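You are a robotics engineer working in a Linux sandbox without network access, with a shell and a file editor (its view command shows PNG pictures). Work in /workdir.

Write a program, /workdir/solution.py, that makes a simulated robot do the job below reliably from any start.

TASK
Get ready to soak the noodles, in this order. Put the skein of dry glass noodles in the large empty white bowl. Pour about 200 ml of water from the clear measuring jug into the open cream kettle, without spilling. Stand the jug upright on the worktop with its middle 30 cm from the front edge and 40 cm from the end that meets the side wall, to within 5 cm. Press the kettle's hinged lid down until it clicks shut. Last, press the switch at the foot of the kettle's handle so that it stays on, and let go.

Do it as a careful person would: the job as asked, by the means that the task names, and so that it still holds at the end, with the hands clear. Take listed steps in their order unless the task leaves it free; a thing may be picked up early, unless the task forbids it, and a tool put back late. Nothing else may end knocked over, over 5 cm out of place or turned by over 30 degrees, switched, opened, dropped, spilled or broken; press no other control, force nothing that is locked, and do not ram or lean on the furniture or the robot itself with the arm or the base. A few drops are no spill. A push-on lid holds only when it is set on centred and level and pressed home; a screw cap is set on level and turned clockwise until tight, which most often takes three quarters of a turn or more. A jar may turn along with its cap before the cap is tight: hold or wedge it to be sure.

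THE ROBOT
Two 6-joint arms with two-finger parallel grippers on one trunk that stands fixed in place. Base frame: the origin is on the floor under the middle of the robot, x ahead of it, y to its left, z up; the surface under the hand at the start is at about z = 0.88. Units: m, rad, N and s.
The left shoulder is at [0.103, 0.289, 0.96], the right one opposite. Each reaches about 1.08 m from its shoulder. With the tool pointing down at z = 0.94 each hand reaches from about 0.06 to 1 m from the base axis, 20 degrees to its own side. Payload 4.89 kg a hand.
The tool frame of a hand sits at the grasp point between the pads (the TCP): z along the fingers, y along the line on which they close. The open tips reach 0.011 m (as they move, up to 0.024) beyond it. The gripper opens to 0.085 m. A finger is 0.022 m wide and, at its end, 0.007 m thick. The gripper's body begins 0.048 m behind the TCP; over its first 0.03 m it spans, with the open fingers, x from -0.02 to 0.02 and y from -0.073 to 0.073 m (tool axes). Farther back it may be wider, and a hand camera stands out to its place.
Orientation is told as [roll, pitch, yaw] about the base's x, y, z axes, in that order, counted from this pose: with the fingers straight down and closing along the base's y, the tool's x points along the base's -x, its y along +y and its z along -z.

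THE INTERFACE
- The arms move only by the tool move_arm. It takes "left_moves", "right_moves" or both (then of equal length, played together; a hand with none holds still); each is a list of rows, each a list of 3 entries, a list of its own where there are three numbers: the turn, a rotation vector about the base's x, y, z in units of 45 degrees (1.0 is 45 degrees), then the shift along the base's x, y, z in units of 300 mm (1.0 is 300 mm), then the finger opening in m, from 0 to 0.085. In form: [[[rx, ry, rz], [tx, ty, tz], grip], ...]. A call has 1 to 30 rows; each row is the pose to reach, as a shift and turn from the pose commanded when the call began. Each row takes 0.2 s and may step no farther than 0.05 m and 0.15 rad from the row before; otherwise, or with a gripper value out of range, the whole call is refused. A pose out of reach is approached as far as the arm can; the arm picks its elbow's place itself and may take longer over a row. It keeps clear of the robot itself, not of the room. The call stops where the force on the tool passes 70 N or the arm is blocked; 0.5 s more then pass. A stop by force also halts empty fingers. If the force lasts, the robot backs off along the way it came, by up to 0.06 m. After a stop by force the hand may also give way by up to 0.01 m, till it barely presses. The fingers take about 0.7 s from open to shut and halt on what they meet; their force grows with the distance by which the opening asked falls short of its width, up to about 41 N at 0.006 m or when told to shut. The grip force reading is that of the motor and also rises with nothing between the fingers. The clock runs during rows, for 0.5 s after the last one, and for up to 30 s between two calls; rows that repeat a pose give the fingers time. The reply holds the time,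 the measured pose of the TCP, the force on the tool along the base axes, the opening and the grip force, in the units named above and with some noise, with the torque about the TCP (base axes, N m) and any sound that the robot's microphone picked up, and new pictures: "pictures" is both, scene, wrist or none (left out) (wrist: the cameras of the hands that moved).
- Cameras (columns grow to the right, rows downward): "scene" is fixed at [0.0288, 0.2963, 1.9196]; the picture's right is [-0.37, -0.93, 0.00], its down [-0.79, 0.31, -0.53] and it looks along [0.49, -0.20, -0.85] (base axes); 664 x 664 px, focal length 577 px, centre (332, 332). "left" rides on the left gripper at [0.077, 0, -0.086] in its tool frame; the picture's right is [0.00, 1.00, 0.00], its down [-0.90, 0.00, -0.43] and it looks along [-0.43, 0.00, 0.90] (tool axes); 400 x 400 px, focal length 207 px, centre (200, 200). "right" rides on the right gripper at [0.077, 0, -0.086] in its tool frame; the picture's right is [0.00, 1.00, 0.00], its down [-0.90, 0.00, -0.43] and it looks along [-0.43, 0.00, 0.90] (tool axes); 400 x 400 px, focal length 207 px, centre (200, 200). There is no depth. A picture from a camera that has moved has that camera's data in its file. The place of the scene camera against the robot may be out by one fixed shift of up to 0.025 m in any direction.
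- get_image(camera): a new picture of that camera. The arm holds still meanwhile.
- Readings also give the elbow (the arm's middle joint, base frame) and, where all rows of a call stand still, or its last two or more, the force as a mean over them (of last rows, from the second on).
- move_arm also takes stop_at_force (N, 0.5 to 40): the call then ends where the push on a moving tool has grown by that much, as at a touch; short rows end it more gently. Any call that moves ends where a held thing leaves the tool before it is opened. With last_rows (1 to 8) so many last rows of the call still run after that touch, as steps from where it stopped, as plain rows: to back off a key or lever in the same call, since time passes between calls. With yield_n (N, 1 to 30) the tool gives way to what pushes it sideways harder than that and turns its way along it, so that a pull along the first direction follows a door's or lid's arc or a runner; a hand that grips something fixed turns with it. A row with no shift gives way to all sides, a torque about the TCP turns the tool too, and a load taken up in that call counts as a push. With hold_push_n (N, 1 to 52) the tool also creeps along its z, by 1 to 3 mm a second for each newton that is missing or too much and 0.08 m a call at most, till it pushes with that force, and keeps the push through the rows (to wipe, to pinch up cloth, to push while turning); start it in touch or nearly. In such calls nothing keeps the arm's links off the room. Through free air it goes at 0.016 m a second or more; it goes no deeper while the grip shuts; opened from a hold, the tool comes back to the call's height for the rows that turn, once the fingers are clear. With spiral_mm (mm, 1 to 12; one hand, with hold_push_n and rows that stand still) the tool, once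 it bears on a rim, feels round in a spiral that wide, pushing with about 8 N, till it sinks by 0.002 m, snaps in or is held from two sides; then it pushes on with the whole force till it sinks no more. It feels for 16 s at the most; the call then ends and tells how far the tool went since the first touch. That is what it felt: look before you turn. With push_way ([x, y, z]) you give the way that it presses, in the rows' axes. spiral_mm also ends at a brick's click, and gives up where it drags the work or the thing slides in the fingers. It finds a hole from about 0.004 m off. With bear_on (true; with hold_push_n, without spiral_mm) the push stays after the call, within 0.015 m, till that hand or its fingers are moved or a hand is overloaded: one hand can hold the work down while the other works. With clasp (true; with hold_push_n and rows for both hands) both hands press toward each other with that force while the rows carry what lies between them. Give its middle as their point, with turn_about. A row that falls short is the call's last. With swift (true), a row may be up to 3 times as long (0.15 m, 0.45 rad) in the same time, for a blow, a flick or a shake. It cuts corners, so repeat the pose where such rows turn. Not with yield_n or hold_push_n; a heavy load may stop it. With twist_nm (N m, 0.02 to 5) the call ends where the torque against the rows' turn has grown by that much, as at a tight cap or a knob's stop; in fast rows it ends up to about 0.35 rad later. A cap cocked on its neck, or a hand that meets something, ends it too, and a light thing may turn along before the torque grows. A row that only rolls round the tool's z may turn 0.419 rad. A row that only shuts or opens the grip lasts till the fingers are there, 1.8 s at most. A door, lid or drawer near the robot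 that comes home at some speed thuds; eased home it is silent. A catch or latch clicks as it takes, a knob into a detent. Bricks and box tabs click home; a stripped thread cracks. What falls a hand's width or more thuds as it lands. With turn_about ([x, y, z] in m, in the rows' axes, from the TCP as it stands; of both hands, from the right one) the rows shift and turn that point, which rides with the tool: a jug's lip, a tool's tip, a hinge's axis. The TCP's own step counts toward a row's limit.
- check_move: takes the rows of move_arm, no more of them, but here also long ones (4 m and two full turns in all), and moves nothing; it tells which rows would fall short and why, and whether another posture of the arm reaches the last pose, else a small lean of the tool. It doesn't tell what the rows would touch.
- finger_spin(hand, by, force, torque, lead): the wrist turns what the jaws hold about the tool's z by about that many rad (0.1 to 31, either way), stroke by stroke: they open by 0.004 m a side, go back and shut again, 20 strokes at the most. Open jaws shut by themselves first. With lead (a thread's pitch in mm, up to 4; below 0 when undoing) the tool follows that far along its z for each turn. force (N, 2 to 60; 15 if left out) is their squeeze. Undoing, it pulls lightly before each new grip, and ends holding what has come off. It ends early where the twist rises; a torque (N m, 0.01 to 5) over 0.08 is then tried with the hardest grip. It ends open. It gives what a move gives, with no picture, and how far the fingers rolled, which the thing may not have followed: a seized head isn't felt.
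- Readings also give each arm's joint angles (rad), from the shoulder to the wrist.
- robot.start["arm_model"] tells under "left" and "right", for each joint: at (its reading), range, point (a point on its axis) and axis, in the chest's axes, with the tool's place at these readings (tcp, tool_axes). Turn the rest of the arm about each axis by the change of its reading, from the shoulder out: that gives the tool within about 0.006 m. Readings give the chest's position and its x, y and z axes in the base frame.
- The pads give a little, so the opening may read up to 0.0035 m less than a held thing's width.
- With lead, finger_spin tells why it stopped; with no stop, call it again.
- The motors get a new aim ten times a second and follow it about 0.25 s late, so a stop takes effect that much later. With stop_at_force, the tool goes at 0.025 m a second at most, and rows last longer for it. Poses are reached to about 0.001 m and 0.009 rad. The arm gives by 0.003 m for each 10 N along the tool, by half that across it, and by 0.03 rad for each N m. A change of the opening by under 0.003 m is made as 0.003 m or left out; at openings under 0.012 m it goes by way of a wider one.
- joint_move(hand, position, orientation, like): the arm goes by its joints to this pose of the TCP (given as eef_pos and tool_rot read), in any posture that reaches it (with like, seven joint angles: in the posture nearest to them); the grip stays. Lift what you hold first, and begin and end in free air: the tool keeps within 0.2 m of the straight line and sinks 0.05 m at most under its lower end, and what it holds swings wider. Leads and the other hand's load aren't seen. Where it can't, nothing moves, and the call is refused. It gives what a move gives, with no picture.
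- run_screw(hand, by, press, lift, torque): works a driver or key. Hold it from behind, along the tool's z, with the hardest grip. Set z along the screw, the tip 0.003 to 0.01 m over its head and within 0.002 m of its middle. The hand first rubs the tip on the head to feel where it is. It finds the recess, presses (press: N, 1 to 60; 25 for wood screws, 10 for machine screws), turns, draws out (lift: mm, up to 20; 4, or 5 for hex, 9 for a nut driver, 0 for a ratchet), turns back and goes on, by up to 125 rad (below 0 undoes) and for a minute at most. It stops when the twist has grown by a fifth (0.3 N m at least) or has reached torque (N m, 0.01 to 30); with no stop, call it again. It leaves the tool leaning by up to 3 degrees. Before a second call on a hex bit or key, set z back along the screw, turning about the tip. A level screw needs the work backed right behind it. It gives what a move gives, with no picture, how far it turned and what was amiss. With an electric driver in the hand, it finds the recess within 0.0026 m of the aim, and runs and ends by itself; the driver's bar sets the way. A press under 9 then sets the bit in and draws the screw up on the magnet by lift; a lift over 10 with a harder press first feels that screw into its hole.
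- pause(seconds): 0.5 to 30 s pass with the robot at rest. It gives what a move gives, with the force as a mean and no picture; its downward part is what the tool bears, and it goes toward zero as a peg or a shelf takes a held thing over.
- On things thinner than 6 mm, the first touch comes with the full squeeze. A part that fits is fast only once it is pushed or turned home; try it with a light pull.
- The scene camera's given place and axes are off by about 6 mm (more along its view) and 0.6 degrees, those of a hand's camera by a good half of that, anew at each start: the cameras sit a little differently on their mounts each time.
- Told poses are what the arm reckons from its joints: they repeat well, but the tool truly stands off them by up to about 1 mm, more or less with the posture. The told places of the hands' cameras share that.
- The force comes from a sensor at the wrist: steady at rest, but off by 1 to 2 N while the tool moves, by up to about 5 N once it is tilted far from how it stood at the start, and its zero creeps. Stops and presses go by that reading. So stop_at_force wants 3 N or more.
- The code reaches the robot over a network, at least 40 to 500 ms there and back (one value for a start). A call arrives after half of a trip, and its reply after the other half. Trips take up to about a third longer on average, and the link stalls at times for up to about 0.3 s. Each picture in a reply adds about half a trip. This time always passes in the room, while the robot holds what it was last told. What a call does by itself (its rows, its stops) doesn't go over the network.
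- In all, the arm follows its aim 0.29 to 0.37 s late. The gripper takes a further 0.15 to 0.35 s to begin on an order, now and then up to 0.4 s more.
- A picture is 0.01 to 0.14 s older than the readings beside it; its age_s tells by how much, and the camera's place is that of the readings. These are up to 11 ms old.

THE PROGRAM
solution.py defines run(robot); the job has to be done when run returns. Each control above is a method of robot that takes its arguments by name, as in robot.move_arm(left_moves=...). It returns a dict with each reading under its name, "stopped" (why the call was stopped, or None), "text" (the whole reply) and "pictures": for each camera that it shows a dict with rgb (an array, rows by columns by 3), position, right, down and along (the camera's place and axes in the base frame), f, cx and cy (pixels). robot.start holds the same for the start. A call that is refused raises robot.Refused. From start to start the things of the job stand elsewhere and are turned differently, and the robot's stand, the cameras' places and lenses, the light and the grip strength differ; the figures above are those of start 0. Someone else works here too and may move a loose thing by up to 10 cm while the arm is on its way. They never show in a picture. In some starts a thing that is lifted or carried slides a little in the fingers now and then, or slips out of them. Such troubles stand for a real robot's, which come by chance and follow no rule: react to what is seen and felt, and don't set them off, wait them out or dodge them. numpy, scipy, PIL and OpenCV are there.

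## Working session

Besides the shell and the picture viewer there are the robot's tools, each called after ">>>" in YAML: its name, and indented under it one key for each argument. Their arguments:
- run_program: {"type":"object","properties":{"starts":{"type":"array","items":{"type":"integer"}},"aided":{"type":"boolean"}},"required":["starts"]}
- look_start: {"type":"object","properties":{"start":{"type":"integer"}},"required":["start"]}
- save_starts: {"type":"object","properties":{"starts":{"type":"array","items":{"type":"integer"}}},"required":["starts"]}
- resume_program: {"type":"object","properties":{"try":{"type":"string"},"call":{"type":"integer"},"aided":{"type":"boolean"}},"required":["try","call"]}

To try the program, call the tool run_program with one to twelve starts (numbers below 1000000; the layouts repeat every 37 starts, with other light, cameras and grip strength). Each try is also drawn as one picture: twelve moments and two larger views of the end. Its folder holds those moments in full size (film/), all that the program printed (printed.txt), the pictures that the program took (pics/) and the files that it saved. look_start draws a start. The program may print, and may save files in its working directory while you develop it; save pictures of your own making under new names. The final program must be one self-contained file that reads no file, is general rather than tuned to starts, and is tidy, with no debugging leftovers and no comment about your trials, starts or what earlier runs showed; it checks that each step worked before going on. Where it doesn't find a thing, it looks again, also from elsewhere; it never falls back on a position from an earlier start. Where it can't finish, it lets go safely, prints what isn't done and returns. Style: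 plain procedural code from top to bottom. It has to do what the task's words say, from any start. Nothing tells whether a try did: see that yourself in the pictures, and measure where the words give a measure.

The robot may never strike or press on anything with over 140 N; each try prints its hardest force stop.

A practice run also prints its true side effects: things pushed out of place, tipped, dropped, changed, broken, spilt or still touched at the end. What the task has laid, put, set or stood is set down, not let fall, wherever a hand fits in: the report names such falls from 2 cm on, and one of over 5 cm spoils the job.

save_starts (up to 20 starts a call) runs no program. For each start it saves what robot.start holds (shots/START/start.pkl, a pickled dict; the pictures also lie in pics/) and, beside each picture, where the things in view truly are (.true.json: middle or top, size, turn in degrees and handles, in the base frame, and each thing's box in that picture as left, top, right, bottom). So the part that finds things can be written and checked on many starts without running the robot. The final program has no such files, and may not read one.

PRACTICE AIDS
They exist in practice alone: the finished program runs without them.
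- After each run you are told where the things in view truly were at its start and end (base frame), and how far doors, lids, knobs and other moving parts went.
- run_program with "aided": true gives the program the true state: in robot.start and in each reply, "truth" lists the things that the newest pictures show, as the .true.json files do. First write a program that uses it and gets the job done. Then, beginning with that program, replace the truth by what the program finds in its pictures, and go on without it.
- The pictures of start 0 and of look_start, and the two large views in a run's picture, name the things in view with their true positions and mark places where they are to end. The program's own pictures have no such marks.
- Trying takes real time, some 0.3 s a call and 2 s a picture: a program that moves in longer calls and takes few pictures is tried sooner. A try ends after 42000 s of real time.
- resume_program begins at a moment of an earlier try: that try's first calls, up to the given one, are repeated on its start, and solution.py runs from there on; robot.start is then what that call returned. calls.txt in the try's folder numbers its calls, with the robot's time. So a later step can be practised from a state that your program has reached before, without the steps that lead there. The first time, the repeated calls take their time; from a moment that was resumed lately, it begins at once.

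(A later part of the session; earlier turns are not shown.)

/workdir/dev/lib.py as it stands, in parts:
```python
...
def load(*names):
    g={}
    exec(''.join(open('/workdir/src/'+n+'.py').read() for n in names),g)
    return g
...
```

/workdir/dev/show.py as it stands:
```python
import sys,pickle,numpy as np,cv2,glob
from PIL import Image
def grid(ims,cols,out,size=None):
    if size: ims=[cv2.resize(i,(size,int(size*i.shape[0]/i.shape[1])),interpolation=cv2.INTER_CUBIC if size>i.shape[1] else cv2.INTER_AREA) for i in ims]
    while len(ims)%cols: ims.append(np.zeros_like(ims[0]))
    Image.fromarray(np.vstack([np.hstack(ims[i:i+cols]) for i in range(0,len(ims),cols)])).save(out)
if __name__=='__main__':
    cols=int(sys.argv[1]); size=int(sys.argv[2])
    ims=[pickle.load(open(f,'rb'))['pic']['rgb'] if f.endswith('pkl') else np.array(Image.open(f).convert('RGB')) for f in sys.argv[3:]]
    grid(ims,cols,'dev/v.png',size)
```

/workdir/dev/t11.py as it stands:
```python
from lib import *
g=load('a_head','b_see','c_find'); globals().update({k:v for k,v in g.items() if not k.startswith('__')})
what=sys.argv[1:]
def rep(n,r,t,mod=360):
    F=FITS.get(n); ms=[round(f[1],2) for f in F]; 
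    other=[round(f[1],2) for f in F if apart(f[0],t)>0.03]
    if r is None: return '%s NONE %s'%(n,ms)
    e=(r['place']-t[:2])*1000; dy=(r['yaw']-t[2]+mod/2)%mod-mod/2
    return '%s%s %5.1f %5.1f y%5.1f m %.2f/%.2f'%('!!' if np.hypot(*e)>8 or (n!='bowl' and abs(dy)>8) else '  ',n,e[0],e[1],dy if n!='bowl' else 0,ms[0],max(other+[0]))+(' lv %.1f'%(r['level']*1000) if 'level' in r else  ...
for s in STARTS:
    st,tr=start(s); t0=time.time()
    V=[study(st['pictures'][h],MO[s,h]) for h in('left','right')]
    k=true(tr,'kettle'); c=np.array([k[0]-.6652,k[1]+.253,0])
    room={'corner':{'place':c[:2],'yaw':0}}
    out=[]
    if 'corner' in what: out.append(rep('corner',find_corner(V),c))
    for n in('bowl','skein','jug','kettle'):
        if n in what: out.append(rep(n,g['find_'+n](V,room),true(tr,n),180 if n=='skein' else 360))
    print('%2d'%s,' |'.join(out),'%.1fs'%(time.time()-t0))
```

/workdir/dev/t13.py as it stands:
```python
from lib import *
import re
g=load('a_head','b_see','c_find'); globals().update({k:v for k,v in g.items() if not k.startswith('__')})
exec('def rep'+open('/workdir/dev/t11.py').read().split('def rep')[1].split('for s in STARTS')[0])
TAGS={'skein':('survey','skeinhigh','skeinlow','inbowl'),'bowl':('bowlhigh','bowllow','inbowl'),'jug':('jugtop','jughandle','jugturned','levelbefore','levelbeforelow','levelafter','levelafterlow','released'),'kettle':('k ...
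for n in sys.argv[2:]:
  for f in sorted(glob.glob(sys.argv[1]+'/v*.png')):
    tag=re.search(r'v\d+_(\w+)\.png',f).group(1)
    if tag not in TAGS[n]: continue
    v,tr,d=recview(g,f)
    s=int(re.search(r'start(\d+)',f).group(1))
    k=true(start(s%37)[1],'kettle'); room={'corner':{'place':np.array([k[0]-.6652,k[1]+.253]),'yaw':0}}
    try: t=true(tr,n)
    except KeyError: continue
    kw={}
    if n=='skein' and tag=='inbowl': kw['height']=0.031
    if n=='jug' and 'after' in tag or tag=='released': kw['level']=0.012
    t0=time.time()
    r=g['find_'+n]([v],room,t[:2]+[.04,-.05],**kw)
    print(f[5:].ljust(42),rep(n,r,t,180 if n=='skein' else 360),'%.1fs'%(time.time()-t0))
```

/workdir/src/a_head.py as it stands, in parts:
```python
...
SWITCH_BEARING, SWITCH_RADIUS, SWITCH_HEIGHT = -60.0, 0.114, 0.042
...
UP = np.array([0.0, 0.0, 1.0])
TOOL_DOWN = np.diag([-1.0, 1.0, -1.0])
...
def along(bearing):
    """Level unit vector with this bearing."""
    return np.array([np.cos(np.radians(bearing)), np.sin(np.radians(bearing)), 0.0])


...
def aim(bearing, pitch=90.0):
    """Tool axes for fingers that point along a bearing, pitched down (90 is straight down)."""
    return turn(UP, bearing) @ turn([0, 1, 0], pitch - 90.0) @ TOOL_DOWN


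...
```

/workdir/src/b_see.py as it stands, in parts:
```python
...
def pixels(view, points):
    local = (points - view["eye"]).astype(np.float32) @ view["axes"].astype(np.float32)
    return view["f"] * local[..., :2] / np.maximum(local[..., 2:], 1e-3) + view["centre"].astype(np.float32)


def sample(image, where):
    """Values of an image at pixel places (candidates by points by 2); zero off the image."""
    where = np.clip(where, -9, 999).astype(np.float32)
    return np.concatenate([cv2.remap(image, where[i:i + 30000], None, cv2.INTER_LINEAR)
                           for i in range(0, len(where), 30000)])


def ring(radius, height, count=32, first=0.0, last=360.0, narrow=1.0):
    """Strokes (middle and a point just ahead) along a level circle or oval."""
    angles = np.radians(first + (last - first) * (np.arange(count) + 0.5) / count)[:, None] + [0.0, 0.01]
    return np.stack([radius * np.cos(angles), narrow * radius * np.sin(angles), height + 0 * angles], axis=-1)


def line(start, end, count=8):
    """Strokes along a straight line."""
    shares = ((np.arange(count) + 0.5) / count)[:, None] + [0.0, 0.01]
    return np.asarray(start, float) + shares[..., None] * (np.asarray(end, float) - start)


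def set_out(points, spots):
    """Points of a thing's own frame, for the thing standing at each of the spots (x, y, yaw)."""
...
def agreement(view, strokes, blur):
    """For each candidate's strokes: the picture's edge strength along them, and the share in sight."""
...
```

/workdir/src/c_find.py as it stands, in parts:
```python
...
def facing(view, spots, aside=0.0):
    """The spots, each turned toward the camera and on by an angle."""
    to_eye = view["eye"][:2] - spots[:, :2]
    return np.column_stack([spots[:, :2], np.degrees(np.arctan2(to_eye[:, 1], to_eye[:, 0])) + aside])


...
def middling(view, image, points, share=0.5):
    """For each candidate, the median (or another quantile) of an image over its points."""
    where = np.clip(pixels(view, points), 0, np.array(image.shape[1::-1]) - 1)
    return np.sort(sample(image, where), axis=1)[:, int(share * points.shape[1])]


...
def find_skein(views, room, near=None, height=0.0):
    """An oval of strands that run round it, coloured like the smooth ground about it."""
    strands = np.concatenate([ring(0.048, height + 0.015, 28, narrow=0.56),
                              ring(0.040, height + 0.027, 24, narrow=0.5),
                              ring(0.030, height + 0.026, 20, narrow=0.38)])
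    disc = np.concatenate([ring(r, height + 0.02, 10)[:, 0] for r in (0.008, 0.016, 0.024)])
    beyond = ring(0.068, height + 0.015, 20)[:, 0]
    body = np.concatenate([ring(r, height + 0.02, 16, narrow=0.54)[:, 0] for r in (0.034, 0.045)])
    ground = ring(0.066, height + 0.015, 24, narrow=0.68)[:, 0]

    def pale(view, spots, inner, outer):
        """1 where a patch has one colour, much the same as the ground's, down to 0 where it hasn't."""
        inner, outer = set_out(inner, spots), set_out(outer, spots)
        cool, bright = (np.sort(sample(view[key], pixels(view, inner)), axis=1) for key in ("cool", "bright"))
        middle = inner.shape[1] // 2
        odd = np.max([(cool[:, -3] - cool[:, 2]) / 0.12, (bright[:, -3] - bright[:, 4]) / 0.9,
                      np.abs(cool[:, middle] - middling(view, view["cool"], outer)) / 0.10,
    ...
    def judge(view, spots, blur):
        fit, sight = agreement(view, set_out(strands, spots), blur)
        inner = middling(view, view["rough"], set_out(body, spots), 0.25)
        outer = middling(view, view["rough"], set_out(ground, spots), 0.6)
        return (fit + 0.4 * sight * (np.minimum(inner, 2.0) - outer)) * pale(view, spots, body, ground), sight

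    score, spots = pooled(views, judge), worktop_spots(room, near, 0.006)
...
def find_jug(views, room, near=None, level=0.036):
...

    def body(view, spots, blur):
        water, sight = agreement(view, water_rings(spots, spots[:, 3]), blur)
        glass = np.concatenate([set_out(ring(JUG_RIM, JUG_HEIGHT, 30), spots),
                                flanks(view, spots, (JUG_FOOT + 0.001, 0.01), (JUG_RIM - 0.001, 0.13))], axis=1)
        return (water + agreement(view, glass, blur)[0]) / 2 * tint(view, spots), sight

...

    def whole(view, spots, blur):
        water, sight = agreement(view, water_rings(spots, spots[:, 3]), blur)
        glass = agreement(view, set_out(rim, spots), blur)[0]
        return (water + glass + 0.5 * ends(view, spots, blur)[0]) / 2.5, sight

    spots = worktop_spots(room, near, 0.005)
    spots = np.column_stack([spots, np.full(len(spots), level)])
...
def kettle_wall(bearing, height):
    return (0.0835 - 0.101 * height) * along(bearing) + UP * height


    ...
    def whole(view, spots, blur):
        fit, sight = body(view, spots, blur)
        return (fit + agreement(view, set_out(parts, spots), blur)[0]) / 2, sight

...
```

View /workdir/dev/v.png

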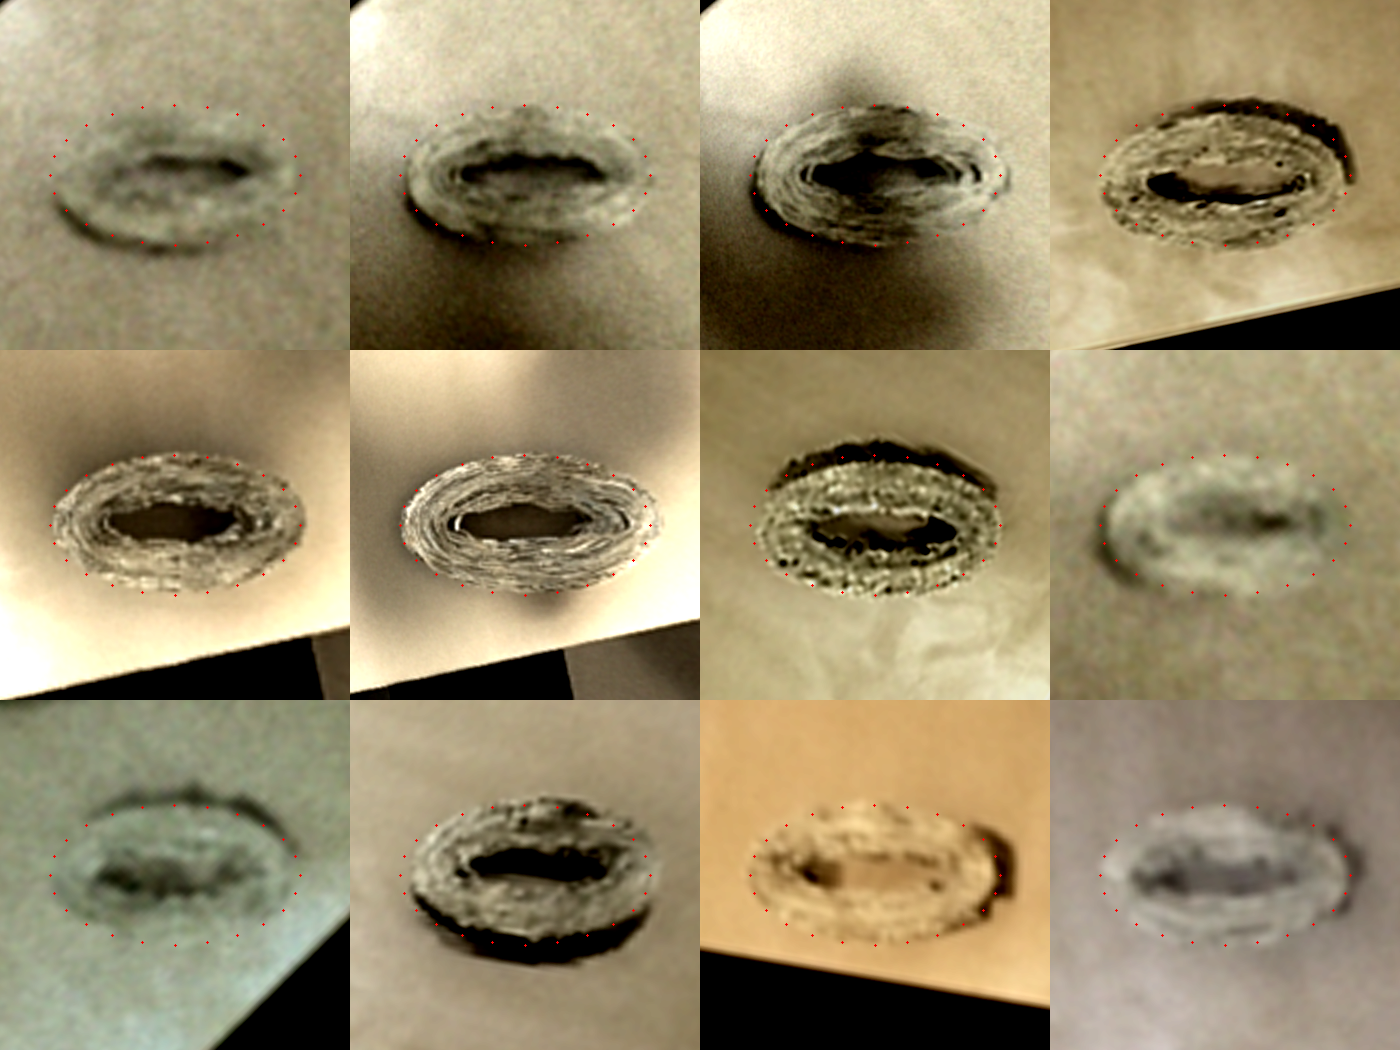

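```bash
cd /workdir; python3 - <<'E'
s=open('/workdir/src/c_find.py').read()
s=s.replace('''    strands = np.concatenate([ring(0.048, height + 0.015, 28, narrow=0.56),
                              ring(0.040, height + 0.027, 24, narrow=0.5),
                              ring(0.030, height + 0.026, 20, narrow=0.38)])
''','''    outlines = ring(0.0485, height + 0.017, 40, narrow=0.55), ring(0.029, height + 0.022, 24, narrow=0.28)
    slit = line((-0.022, 0, height + 0.02), (0.022, 0, height + 0.02), 10)[:, 0]
''')
s=s.replace('''    body = np.concatenate([ring(r, height + 0.02, 16, narrow=0.54)[:, 0] for r in (0.034, 0.045)])
''','''    body = np.concatenate([ring(r, height + 0.024, 16, narrow=n)[:, 0] for r, n in ((0.037, 0.44), (0.044, 0.52))])
''')
s=s.replace('''        fit, sight = agreement(view, set_out(strands, spots), blur)
        inner = middling(view, view["rough"], set_out(body, spots), 0.25)
        outer = middling(view, view["rough"], set_out(ground, spots), 0.6)
        return (fit + 0.4 * sight * (np.minimum(inner, 2.0) - outer)) * pale(view, spots, body, ground), sight
''','''        (outside, sight), (inside, _) = (agreement(view, set_out(strokes, spots), blur) for strokes in outlines)
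        rough = [np.minimum(sample(view["rough"], pixels(view, set_out(p, spots))), 1.5).mean(axis=1)
                 for p in (body, ground)]
        shade = [middling(view, view["bright"], set_out(p, spots)) for p in (body, slit)]
        merit = np.sqrt(np.maximum(outside, 0) * np.maximum(inside, 0))
        merit += sight * (0.5 * (rough[0] - rough[1]) + np.clip(2 * (shade[0] - shade[1]), -0.3, 0.3))
        return merit * pale(view, spots, body, ground), sight
''')
s=s.replace('''    def whole(view, spots, blur):
        fit, sight = body(view, spots, blur)
        return (fit + agreement(view, set_out(parts, spots), blur)[0]) / 2, sight
''','''    def whole(view, spots, blur):
        fit, sight = body(view, spots, blur)
        pale = middling(view, view["bright"], set_out(cream, facing(view, spots)))
        dark = np.mean([np.clip(pale - middling(view, view["bright"], set_out(p, spots)), 0, 1) for p in trim], axis=0)
        return (fit + dark * agreement(view, set_out(parts, spots), blur)[0]) / 2, sight
''')
s=s.replace('''
    def body(view, spots, blur):
        turned''','''    trim = [line(*ends)[:, 0] for ends in (
        (kettle_wall(-96, 0.07), kettle_wall(-96, 0.15)), ((0.128, 0, 0.08), (0.125, 0, 0.15)),
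        [radius * along(SWITCH_BEARING) + UP * 0.037 for radius in (0.105, 0.122)])]

    def body(view, spots, blur):
        turned''')
open('/workdir/src/c_find.py','w').write(s)
E
python3 dev/t11.py skein kettle; python3 dev/t13.py 'runs/010_*' skein kettle
```

```text
 0   skein  -2.9  -0.3 y -0.3 m 1.79/0.84 |  kettle  -3.0   2.3 y -0.2 m 1.57/0.00 1.1s
 1   skein   0.8   0.7 y  2.0 m 1.68/0.97 |  kettle   5.7   3.8 y -0.4 m 1.22/0.25 1.1s
 2   skein  -3.9  -4.3 y -4.8 m 1.50/0.93 |  kettle  -4.1  -3.3 y -1.0 m 1.25/0.34 1.1s
 3   skein  -1.6  -0.8 y -2.1 m 1.54/0.83 |  kettle   3.0   0.6 y -1.1 m 0.83/0.31 1.1s
 4   skein  -2.0  -2.1 y -0.2 m 1.84/1.07 |  kettle  -1.1  -0.7 y -0.6 m 1.26/0.23 1.1s
 5   skein   1.8   1.8 y -1.6 m 1.35/0.99 |!!kettle   9.6  -4.1 y 93.2 m 0.96/0.60 1.1s
 6   skein   1.3  -0.8 y -3.0 m 1.64/0.68 |  kettle   3.2   0.1 y -0.8 m 1.25/0.00 1.0s
 7   skein  -1.2  -1.4 y  2.0 m 1.58/0.71 |!!kettle   7.9   1.4 y -0.3 m 1.22/0.34 1.0s
 8   skein  -2.2  -0.1 y -0.8 m 1.68/0.98 |  kettle  -2.2   1.0 y -0.1 m 1.79/0.37 1.0s
 9   skein  -0.2  -1.7 y -1.4 m 1.61/0.93 |  kettle   7.9  -1.2 y -0.6 m 1.50/0.34 1.0s
10   skein  -2.8  -0.4 y -2.3 m 1.40/0.61 |!!kettle  -7.8   1.8 y -0.3 m 1.39/0.00 1.0s
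11   skein   0.7  -1.0 y -1.6 m 1.61/0.71 |  kettle   4.6   4.7 y -0.4 m 1.36/0.26 1.2s
12   skein   0.3  -1.1 y -2.5 m 1.36/0.82 |  kettle   7.8  -1.4 y -0.9 m 1.01/0.24 1.0s
14   skein  -2.6   2.0 y  2.8 m 1.74/0.95 |  kettle  -4.5   3.7 y -0.8 m 1.06/0.30 1.1s
15   skein  -2.3   0.2 y -0.9 m 1.34/0.88 |  kettle  -0.7  -1.8 y -0.2 m 1.34/0.33 1.0s
16   skein  -0.6   0.5 y -0.5 m 1.56/0.94 |  kettle  -0.3   1.8 y -0.9 m 1.35/0.31 1.1s
17   skein   0.4  -0.2 y  0.4 m 1.43/1.05 |  kettle   0.8  -0.5 y -0.2 m 1.78/0.00 1.0s
18   skein  -4.1  -2.5 y -1.9 m 1.58/0.81 |  kettle  -2.9  -2.7 y -1.2 m 1.29/0.33 1.0s
19   skein   0.8  -0.6 y -1.4 m 1.68/0.57 |  kettle   5.4   1.0 y -0.7 m 1.49/0.31 1.0s
21   skein  -0.6   3.8 y  4.2 m 1.51/0.66 |  kettle   3.6   3.8 y -0.2 m 1.46/0.29 1.1s
22   skein  -0.2  -0.8 y -3.4 m 1.31/0.74 |  kettle   5.7   1.9 y -0.6 m 1.04/0.35 1.0s
23   skein  -0.7  -2.5 y  0.4 m 1.50/1.07 |  kettle  -1.1  -1.8 y -0.7 m 1.49/0.27 1.0s
24   skein   1.5   2.2 y  1.3 m 1.59/1.01 |!!kettle   2.6   9.5 y  0.1 m 1.35/0.34 1.0s
25   skein  -0.7   0.5 y  1.0 m 1.62/0.76 |  kettle   1.2   4.0 y -0.3 m 1.34/0.26 1.0s
26   skein   0.8   0.6 y  1.6 m 1.41/1.12 |  kettle   6.4   4.4 y -0.4 m 1.37/0.32 1.0s
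27   skein  -0.8  -0.6 y  3.4 m 1.50/0.92 |  kettle  -4.3   3.5 y -0.0 m 1.33/0.33 1.0s
28   skein  -2.7   0.0 y -2.4 m 1.44/0.74 |  kettle  -2.4  -2.7 y -1.4 m 1.00/0.32 1.1s
29   skein   0.2   1.2 y -0.3 m 1.69/0.83 |  kettle   3.4   1.8 y -0.7 m 1.63/0.00 1.0s
30   skein  -3.4   2.5 y -0.5 m 1.77/0.70 |  kettle  -4.4   5.0 y -1.0 m 1.25/0.30 1.0s
31   skein   0.1  -1.1 y  0.8 m 1.51/0.78 |  kettle   6.2  -2.2 y -0.8 m 1.48/0.26 1.1s
32   skein  -0.4  -2.0 y  0.9 m 2.00/0.78 |  kettle   0.9   1.0 y -0.9 m 1.05/0.24 1.1s
33   skein  -0.5  -2.2 y -0.4 m 1.52/0.91 |  kettle   1.6  -2.2 y -1.1 m 1.34/0.00 1.1s
34   skein   1.2   1.6 y -0.3 m 2.00/0.93 |  kettle  -1.0   4.4 y -0.1 m 1.84/0.27 1.0s
35 !!skein -218.5 248.0 y-46.3 m 1.02/1.02 |  kettle   2.1   0.1 y -0.5 m 1.37/0.27 1.0s
36   skein   2.8   2.3 y -4.7 m 1.44/1.09 |  kettle  -4.2   0.1 y -0.3 m 1.40/0.31 0.9s
010_start3/v03_survey.png                    skein  -0.3  -0.6 y -2.6 m 1.62/0.87 0.2s
010_start3/v04_survey.png                    skein  -2.5   1.6 y -2.4 m 1.59/0.72 0.2s
010_start3/v06_skeinhigh.png                 skein  -1.2   0.2 y  0.3 m 1.49/0.95 0.2s
010_start3/v07_skeinlow.png                  skein   0.9  -1.5 y -2.8 m 1.65/0.62 0.2s
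010_start3/v12_inbowl.png                  !!skein  -7.5   9.6 y  1.3 m 1.22/0.92 0.2s
010_start36/v03_survey.png                   skein  -2.9  -1.6 y  0.0 m 1.71/0.88 0.2s
010_start36/v04_survey.png                   skein  -2.6   1.7 y  0.4 m 1.97/0.58 0.2s
010_start36/v06_skeinhigh.png                skein   0.4   2.1 y  2.8 m 1.76/0.80 0.2s
010_start36/v07_skeinlow.png                 skein   0.5   0.3 y  1.5 m 1.59/0.40 0.2s
010_start36/v12_inbowl.png                   skein   0.2   0.2 y -0.0 m 1.57/0.00 0.2s
010_start3/v13_kettle.png                    kettle   1.4   0.5 y -0.4 m 1.58/0.35 0.1s
010_start3/v14_kettle.png                    kettle   1.3   0.3 y -0.4 m 1.76/0.00 0.1s
010_start3/v23_carry.png                     kettle   2.1  -0.2 y -1.0 m 0.83/0.00 0.1s
010_start36/v13_kettle.png                   kettle  -1.6   2.9 y -0.1 m 1.74/0.32 0.1s
010_start36/v14_kettle.png                   kettle  -1.0   2.8 y -0.5 m 1.80/0.00 0.1s
010_start36/v23_carry.png                    kettle  -3.2   2.4 y -1.2 m 1.13/0.00 0.1s
010_start36/v34_kettle.png                   kettle  -2.3   2.5 y  0.1 m 1.54/0.31 0.1s
```

```bash
cd /workdir; cat > dev/t15.py <<'E'
from lib import *
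g=load('a_head','b_see','c_find'); globals().update({k:v for k,v in g.items() if not k.startswith('__')})
GA=aim(-90,30)
for f in sorted(glob.glob('runs/010_*/v2[1-8]_*.pkl')):
    d=pickle.load(open(f,'rb')); r=d['read']
    A=Rotation.from_euler('xyz',r['left_tool_rot']).as_matrix()@TOOL_DOWN
    J=A@GA.T
    t=d['truth'].get('measuring jug',{})
    cen=np.array(r['left_eef_pos'])+J@(np.array([.0145,0,.0725])-(np.array([.094,0,.085])-.011*GA[:,2]))
    off=J.T@(np.array(t.get('centre',cen))-cen)
    print(f[5:].ljust(36),'tilt by tool %.1f'%np.degrees(np.arctan2(J[2,0],J[2,2])),'side %.1f'%np.degrees(np.arcsin(J[2,1])),'true',t.get('tilt'),t.get('yaw'),'centre off',(off*1000).round(1),r['left_ft_torque'],r['left_grip_width'])
# geometric keep
xs=np.arange(-.075,.061,.001); ys=np.arange(-.06,.0601,.001); zs=np.arange(.0035,.145,.001)
X,Y,Z=np.meshgrid(xs,ys,zs,indexing='ij'); ins=np.hypot(X,Y)<.0483+.069*Z
for name,lip in (('lip',(-.070,.141)),('rim',(-.0583,.145)),('mid',(-.064,.143)),('neck',(-.056,.112))):
    print(name,[(t,int((ins&((X-lip[0])*np.sin(np.radians(t))+(Z-lip[1])*np.cos(np.radians(t))<0)).sum()/1000)) for t in (55,58,60,62,66,70,72,73,74,75,76,77,78,79,80,82)])
E
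python3 dev/t15.py; grep -n "tilts\|RESULT" runs/010_*/printed.txt
```

```text
010_start3/v21_juggripped.pkl        tilt by tool -1.0 side -0.2 true 0 91.0 centre off [-0.5 -1.2 -0.9] [-0.27, -0.48, 0.42] 0.0099
010_start3/v22_juglifted.pkl         tilt by tool 1.0 side -0.1 true 4 91.0 centre off [ -0.3   0.4 -17.2] [0.69, -0.33, 0.45] 0.0099
010_start3/v23_carry.pkl             tilt by tool 0.1 side -0.1 true 3 107.0 centre off [  0.3   0.1 -17.2] [0.76, -0.23, 0.44] 0.0099
010_start3/v24_ready.pkl             tilt by tool 46.2 side 0.0 true 49 107.0 centre off [ -0.5  -0.6 -17.4] [0.26, 0.06, 0.3] 0.0099
010_start3/v25_readyscene.pkl        tilt by tool 46.2 side 0.0 true 49 107.0 centre off [ -0.5  -0.6 -17.4] [0.26, 0.06, 0.3] 0.0099
010_start3/v26_pourscene.pkl         tilt by tool 72.9 side 0.1 true 75 110.0 centre off [ -1.1   3.1 -17.3] [0.02, 0.01, 0.21] 0.0095
010_start3/v27_poured.pkl            tilt by tool 46.3 side 0.1 true 49 108.0 centre off [ -0.6   2.5 -17. ] [0.29, -0.07, 0.31] 0.0095
010_start3/v28_jugback.pkl           tilt by tool 0.1 side -0.2 true 7 92.0 centre off [ -0.    2.2 -18.5] [0.52, -0.38, 0.51] 0.0095
010_start36/v21_juggripped.pkl       tilt by tool -1.2 side 0.3 true 0 91.0 centre off [-1.7 -0.6 -1.3] [-0.57, 0.24, -0.03] 0.0099
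010_start36/v22_juglifted.pkl        tilt by tool 0.9 side -0.0 true 4 91.0 centre off [-1.4 -0.7 -3.4] [0.3, 0.26, 0.04] 0.0099
010_start36/v23_carry.pkl            tilt by tool 0.3 side -0.2 true 3 107.0 centre off [-2.3 -0.8 -4. ] [0.21, 0.41, 0.02] 0.0099
010_start36/v24_ready.pkl            tilt by tool 48.4 side -0.1 true 51 107.0 centre off [-1.7 -1.4 -0.9] [0.06, 0.31, 0.19] 0.0099
010_start36/v25_readyscene.pkl       tilt by tool 48.4 side -0.1 true 51 107.0 centre off [-1.7 -1.4 -0.9] [0.06, 0.31, 0.19] 0.0099
010_start36/v26_pourscene.pkl        tilt by tool 76.6 side -0.2 true 79 110.0 centre off [ 1.5 -0.7 -1.3] [-0.06, 0.19, 0.21] 0.0099
010_start36/v27_poured.pkl           tilt by tool 48.7 side 0.2 true 51 107.0 centre off [-1.6 -1.5 -0.9] [-0.13, 0.38, 0.07] 0.0099
010_start36/v28_jugback.pkl          tilt by tool 0.1 side -0.4 true 3 90.0 centre off [-2.  -2.  -3.7] [0.11, 0.17, 0.03] 0.0099
lip [(55, 340), (58, 276), (60, 235), (62, 198), (66, 130), (70, 75), (72, 52), (73, 41), (74, 32), (75, 24), (76, 17), (77, 11), (78, 6), (79, 2), (80, 0), (82, 0)]
rim [(55, 504), (58, 435), (60, 389), (62, 345), (66, 262), (70, 188), (72, 154), (73, 138), (74, 122), (75, 108), (76, 94), (77, 80), (78, 67), (79, 55), (80, 44), (82, 24)]
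mid [(55, 420), (58, 352), (60, 309), (62, 267), (66, 191), (70, 125), (72, 96), (73, 83), (74, 70), (75, 58), (76, 47), (77, 37), (78, 27), (79, 19), (80, 12), (82, 2)]
neck [(55, 278), (58, 236), (60, 210), (62, 185), (66, 139), (70, 99), (72, 81), (73, 72), (74, 64), (75, 56), (76, 49), (77, 41), (78, 35), (79, 28), (80, 22), (82, 12)]
runs/010_start3/printed.txt:65:tilts 46.28281090723752 58.28281090723752 72.83046636085628
runs/010_start3/printed.txt:92:RESULT water 292 last 72.8 poured tilted 197 upright 230 rest 63
runs/010_start36/printed.txt:67:tilts 48.54399749078648 60.54399749078648 76.55428134556576
runs/010_start36/printed.txt:95:RESULT water 256 last 76.6 poured tilted 218 upright 181 rest 75
```

```bash
cd /workdir; grep -n -A40 "v32_jugtop" runs/010_start36/printed.txt | cut -c1-260; grep -n -B3 -A12 "v07_skeinlow" runs/010_start36/printed.txt | cut -c1-200; python3 - <<'E'
import pickle
d=pickle.load(open('/workdir/runs/010_start36/v36_switchon.pkl','rb'))
for k,v in d['truth'].items():
    if 'kettle' in k: print(v)
d=pickle.load(open('/workdir/runs/010_start36/v33_lidfell.pkl','rb'))
for k,v in d['truth'].items():
    if 'kettle' in k: print(v)
print(d['read']['text'])
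E
```

```text
104: pic v32_jugtop {'skein o': ([0.552, -0.438, 0.926], -18.0, 0), 'soaking': ([0.552, -0.438, 0.922], -32.0, 0), 'measuri': ([0.602, 0.206, 0.952], 91.0, 0)}
105-  t=354.7 l [0.853, 0.2035, 1.2168] [0.003, -0.874, 0.349] F [1.5, 0.6, -0.3] T [-0.09, 0.24, 0.03] w 0.0 18.2 
106-  t=356.6 l [0.9844, 0.2519, 1.2171] [0.007, -0.869, 0.34] F [2.5, 0.6, -0.9] T [-0.05, 0.26, 0.08] w 0.0 19.1 
107-  t=362.1 l [0.9474, 0.3505, 1.1864] [-0.002, -0.88, 0.354] F [2.4, 0.3, -0.6] T [-0.05, 0.27, 0.12] w 0.0 18.7 
108-  t=363.4 l [0.9471, 0.3546, 1.1714] [0.005, -0.871, 0.34] F [1.3, 0.9, -0.1] T [-0.12, 0.23, -0.01] w 0.0 18.7 
109- pic v33_lidfell {'skein o': ([0.552, -0.438, 0.926], -18.0, 0), 'soaking': ([0.552, -0.438, 0.922], -32.0, 0), 'measuri': ([0.602, 0.206, 0.952], 91.0, 0)}
110-  t=367.9 l [0.9467, 0.3544, 1.1469] [0.005, -0.873, 0.34] F [2.5, 0.7, 0.8] T [-0.08, 0.17, 0.03] w 0.0 19.0 !! ['stopped in row 16 (left hand): the force on the tool changed by as much as was asked; the commanded pose now l']
111-  t=369.5 l [0.9466, 0.3544, 1.1468] [0.003, -0.873, 0.34] F [2.8, 0.8, 2.1] T [-0.12, 0.21, -0.02] w 0.0 19.0 !! ['stopped in row 4 (left hand): the force on the tool changed by as much as was asked; the commanded pose now li']
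112-  t=371.2 l [0.9467, 0.3544, 1.1466] [0.006, -0.874, 0.34] F [3.2, 0.9, 2.2] T [-0.11, 0.11, -0.03] w 0.0 18.9 !! ['stopped in row 4 (left hand): the force on the tool changed by as much as was asked; the commanded pose now li']
113-  t=373.3 l [0.9467, 0.3544, 1.1466] [-0.003, -0.873, 0.353] F [1.4, 1.3, 2.7] T [-0.03, 0.17, 0.06] w 0.0 16.3 !! ['stopped in row 6 (left hand): the force on the tool changed by as much as was asked; the commanded pose now li']
114-  t=375.6 l [0.9468, 0.3537, 1.1442] [0.002, -0.88, 0.351] F [1.8, 0.9, -0.7] T [-0.09, 0.22, 0.03] w 0.0 18.5 !! ['heard: click', 'stopped in row 7 (left hand): the force on the tool changed by as much as was asked; the commanded pose now li']
115-LID True
116-  t=376.9 l [0.9472, 0.3542, 1.1849] [-0.005, -0.867, 0.354] F [1.9, 1.2, -0.8] T [-0.1, 0.22, -0.01] w 0.0 18.9 
117-  t=378.8 l [0.7973, 0.2844, 1.1432] [0.005, -0.527, 0.344] F [1.7, 0.1, -0.4] T [-0.02, 0.27, 0.08] w 0.0849 0.0 
118- pic v34_kettle {'skein o': ([0.552, -0.438, 0.926], -18.0, 0), 'soaking': ([0.552, -0.438, 0.922], -32.0, 0), 'measuri': ([0.602, 0.206, 0.952], 91.0, 0)}
119-  t=381.1 l [0.8439, 0.2322, 1.0295] [-0.003, -0.611, 0.529] F [0.4, 1.0, 0.2] T [-0.16, 0.15, -0.01] w 0.0 21.3 
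120- pic v35_switchoff {'skein o': ([0.552, -0.438, 0.926], -18.0, 0), 'soaking': ([0.552, -0.438, 0.922], -32.0, 0), 'measuri': ([0.602, 0.206, 0.952], 91.0, 0)}
121-  t=383.4 l [0.8796, 0.2531, 0.9723] [-0.005, -0.609, 0.529] F [0.9, 0.1, 0.0] T [-0.04, 0.19, 0.08] w 0.0 21.3 
122-  t=387.7 l [0.8793, 0.2523, 0.9439] [-0.005, -0.609, 0.529] F [1.5, 0.4, 1.1] T [-0.08, 0.19, 0.03] w 0.0 21.5 !! ['stopped in row 18 (left hand): the force on the tool changed by as much as was asked; the commanded pose now l']
123-  t=390.5 l [0.8794, 0.2531, 0.931] [-0.005, -0.609, 0.527] F [1.0, 0.6, 1.3] T [-0.1, 0.24, 0.03] w 0.0 20.7 !! ['heard: click', 'stopped in row 10 (left hand): the force on the tool changed by as much as was asked; the commanded pose now l']
124-SWITCH True
125-  t=391.9 l [0.879, 0.2521, 0.9711] [0.007, -0.609, 0.52] F [1.3, 0.2, -1.2] T [0.0, 0.16, 0.05] w 0.0 21.0 
126-  t=393.4 l [0.844, 0.233, 1.0286] [-0.005, -0.609, 0.525] F [1.2, 1.2, -0.4] T [-0.13, 0.22, 0.02] w 0.0 20.8 
127- pic v36_switchon {'skein o': ([0.552, -0.438, 0.926], -18.0, 0), 'soaking': ([0.552, -0.438, 0.922], -32.0, 0), 'measuri': ([0.602, 0.206, 0.952], 91.0, 0)}
128-  t=395.8 l [0.844, 0.2332, 1.1808] [-0.004, -0.608, 0.525] F [1.1, 0.8, -0.4] T [-0.1, 0.19, 0.04] w 0.0 21.2 
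129-  t=399.9 l [0.4199, 0.3587, 1.4197] [-0.002, -0.356, 0.002] F [0.6, -0.8, -0.5] T [0.08, 0.13, 0.07] w 0.0 21.2 
11-  t=19.5 r [0.3602, 0.2454, 1.0946] [-0.005, 0.0, 1.78] F [0.6, 0.5, -1.0] T [-0.06, 0.08, 0.01] w 0.0851 0.1 
12- pic v06_skeinhigh {'skein o': ([0.36, 0.245, 0.895], 102.0, 0), 'soaking': ([0.552, -0.438, 0.922], -32.0, 0), 'measuri': ([0.517, 0.02, 0.952], 154.0, 0)}
13-  t=21.7 r [0.3604, 0.2443, 0.9837] [0.005, 0.002, 1.778] F [1.2, 0.4, -0.2] T [-0.05, 0.16, 0.01] w 0.0851 0.0 
14: pic v07_skeinlow {'skein o': ([0.36, 0.245, 0.895], 102.0, 0), 'soaking': ([0.552, -0.438, 0.922], -32.0, 0), 'measuri': ([0.517, 0.02, 0.952], 154.0, 0)}
15-  t=23.9 r [0.3597, 0.2455, 0.9491] [-0.005, -0.003, 1.779] F [0.6, 0.3, -0.3] T [-0.03, 0.08, 0.0] w 0.0764 0.0 
16-  t=26.6 r [0.3599, 0.245, 0.9042] [0.004, -0.005, 1.779] F [0.3, 0.3, -0.5] T [-0.04, 0.04, 0.02] w 0.0764 0.1 
17- pic v08_skeindown {'skein o': ([0.36, 0.245, 0.895], 102.0, 0), 'soaking': ([0.552, -0.438, 0.922], -32.0, 0), 'measuri': ([0.517, 0.02, 0.952], 154.0, 0)}
18-  t=29.7 r [0.3599, 0.2448, 0.9047] [0.007, 0.002, 1.779] F [0.8, 0.5, 0.0] T [-0.07, 0.11, 0.01] w 0.0541 6.5 
19-  t=31.2 r [0.3602, 0.2449, 0.9536] [-0.004, -0.002, 1.787] F [0.9, -0.1, -1.6] T [0.02, 0.11, 0.0] w 0.0541 6.0 
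20- pic v09_skeinheld {'skein o': ([0.36, 0.245, 0.944], 102.0, 1), 'soaking': ([0.552, -0.438, 0.922], -32.0, 0), 'measuri': ([0.517, 0.02, 0.952], 154.0, 0)}
21-  t=34.2 r [0.3599, 0.2448, 1.0939] [0.005, 0.0, 1.778] F [0.8, 0.4, -1.4] T [-0.06, 0.1, -0.01] w 0.0541 7.0 
22-drop 0.015502820326732562 [ 0.  0. -1.]
23-  t=40.9 r [0.5519, -0.4373, 1.0805] [0.0, 0.002, -0.319] F [1.1, 0.3, -1.1] T [-0.04, 0.15, 0.0] w 0.0541 6.1 
24- pic v10_bowlhigh {'skein o': ([0.552, -0.437, 1.071], -19.0, 1), 'soaking': ([0.552, -0.438, 0.922], -32.0, 0), 'measuri': ([0.517, 0.02, 0.952], 154.0, 0)}
25-  t=43.2 r [0.5525, -0.4387, 0.9938] [0.0, -0.006, -0.309] F [0.9, 0.0, -0.6] T [0.0, 0.12, 0.01] w 0.0541 6.9 
26- pic v11_bowllow {'skein o': ([0.552, -0.439, 0.984], -18.0, 1), 'soaking': ([0.552, -0.438, 0.922], -32.0, 0), 'measuri': ([0.517, 0.02, 0.952], 154.0, 0)}
{'name': 'kettle', 'centre': [0.975, 0.317, 0.994], 'size': [0.219, 0.156, 0.196], 'yaw': -70.0, 'tilt': 0, 'foot_top_z': [0.896, 1.092], 'handles': [[1.007, 0.229, 1.009]]}
{'name': 'kettle lid', 'centre': [0.966, 0.344, 1.095], 'handles': [[0.96, 0.359, 1.118]], 'moves': 'turns', 'axis': [0.94, 0.34, 0.0], 'pivot': [0.985, 0.289, 1.095], 'now': -0.0, 'shut_open': [0.0, 82.0]}
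{'name': 'kettle switch', 'centre': [0.893, 0.262, 0.909], 'handles': [[0.889, 0.258, 0.911]], 'moves': 'turns', 'axis': [0.76, -0.64, 0.0], 'pivot': [0.917, 0.291, 0.918], 'now': 14.0, 'shut_open': [0.0, 14.0]}
{'name': 'kettle base', 'centre': [0.964, 0.347, 0.891], 'size': [0.179, 0.179, 0.023], 'yaw': -70.0, 'tilt': 0, 'foot_top_z': [0.88, 0.903]}
{'name': 'kettle base cord', 'centre': [1.132, 0.264, 0.908], 'corners': [[1.177, 0.205, 0.953], [1.034, 0.372, 0.89], [1.034, 0.372, 0.89], [1.175, 0.201, 0.925]], 'top_z': 1.01}
{'name': 'kettle base plug', 'centre': [1.188, 0.21, 1.04], 'size': [0.036, 0.04, 0.043], 'yaw': -90.0, 'tilt': 90, 'foot_top_z': [1.02, 1.06]}
{'name': 'kettle', 'centre': [0.975, 0.317, 0.994], 'size': [0.219, 0.156, 0.196], 'yaw': -70.0, 'tilt': 0, 'foot_top_z': [0.896, 1.092], 'handles': [[1.007, 0.229, 1.009]]}
{'name': 'kettle lid', 'centre': [0.966, 0.344, 1.098], 'handles': [[0.96, 0.358, 1.122]], 'moves': 'turns', 'axis': [0.94, 0.34, 0.0], 'pivot': [0.985, 0.289, 1.095], 'now': 2.9, 'shut_open': [0.0, 82.0]}
{'name': 'kettle switch', 'centre': [0.892, 0.262, 0.918], 'handles': [[0.889, 0.258, 0.922]], 'moves': 'turns', 'axis': [0.76, -0.64, 0.0], 'pivot': [0.917, 0.291, 0.918], 'now': 0.0, 'shut_open': [0.0, 14.0]}
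{'name': 'kettle base', 'centre': [0.964, 0.347, 0.891], 'size': [0.179, 0.179, 0.023], 'yaw': -70.0, 'tilt': 0, 'foot_top_z': [0.88, 0.903]}
{'name': 'kettle base plug', 'centre': [1.188, 0.21, 1.04], 'size': [0.036, 0.04, 0.043], 'yaw': -90.0, 'tilt': 90, 'foot_top_z': [1.02, 1.06]}
{'name': 'kettle base cord', 'centre': [1.132, 0.264, 0.908], 'corners': [[1.177, 0.205, 0.953], [1.034, 0.372, 0.89], [1.034, 0.372, 0.89], [1.175, 0.201, 0.925]], 'top_z': 1.01}
clock: 363.4
left_eef_pos: [0.9471, 0.3546, 1.1714]
left_tool_rot: [0.005, -0.871, 0.34]
left_force: [1.3, 0.9, -0.1]
left_ft_torque: [-0.12, 0.23, -0.01]
left_grip_width: 0.0
left_finger_force: 18.7
left_joint angles: [-0.007, 0.648, 0.0, 1.044, 2.532, 1.829, 0.22]
left_elbow: [0.3159, 0.415, 1.299]
right_eef_pos: [0.2803, -0.6197, 1.2998]
right_tool_rot: [-0.005, 0.002, -0.002]
right_force: [0.6, 0.8, -0.8]
right_ft_torque: [-0.14, 0.09, 0.02]
right_grip_width: 0.0683
right_finger_force: 0.1
right_joint angles: [-1.203, -0.426, 0.0, 1.478, 1.056, 1.574, -1.201]
right_elbow: [0.0029, -0.2538, 1.3469]
left joints allow a turn about the tool's z of: [3.142, -2.793]
chest position: [-0.0002, -0.0, 0.9601]
chest axes: [[1.0, 0.0, 0.0], [0.0, 1.0, 0.0], [0.0, 0.0, 1.0]]
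```

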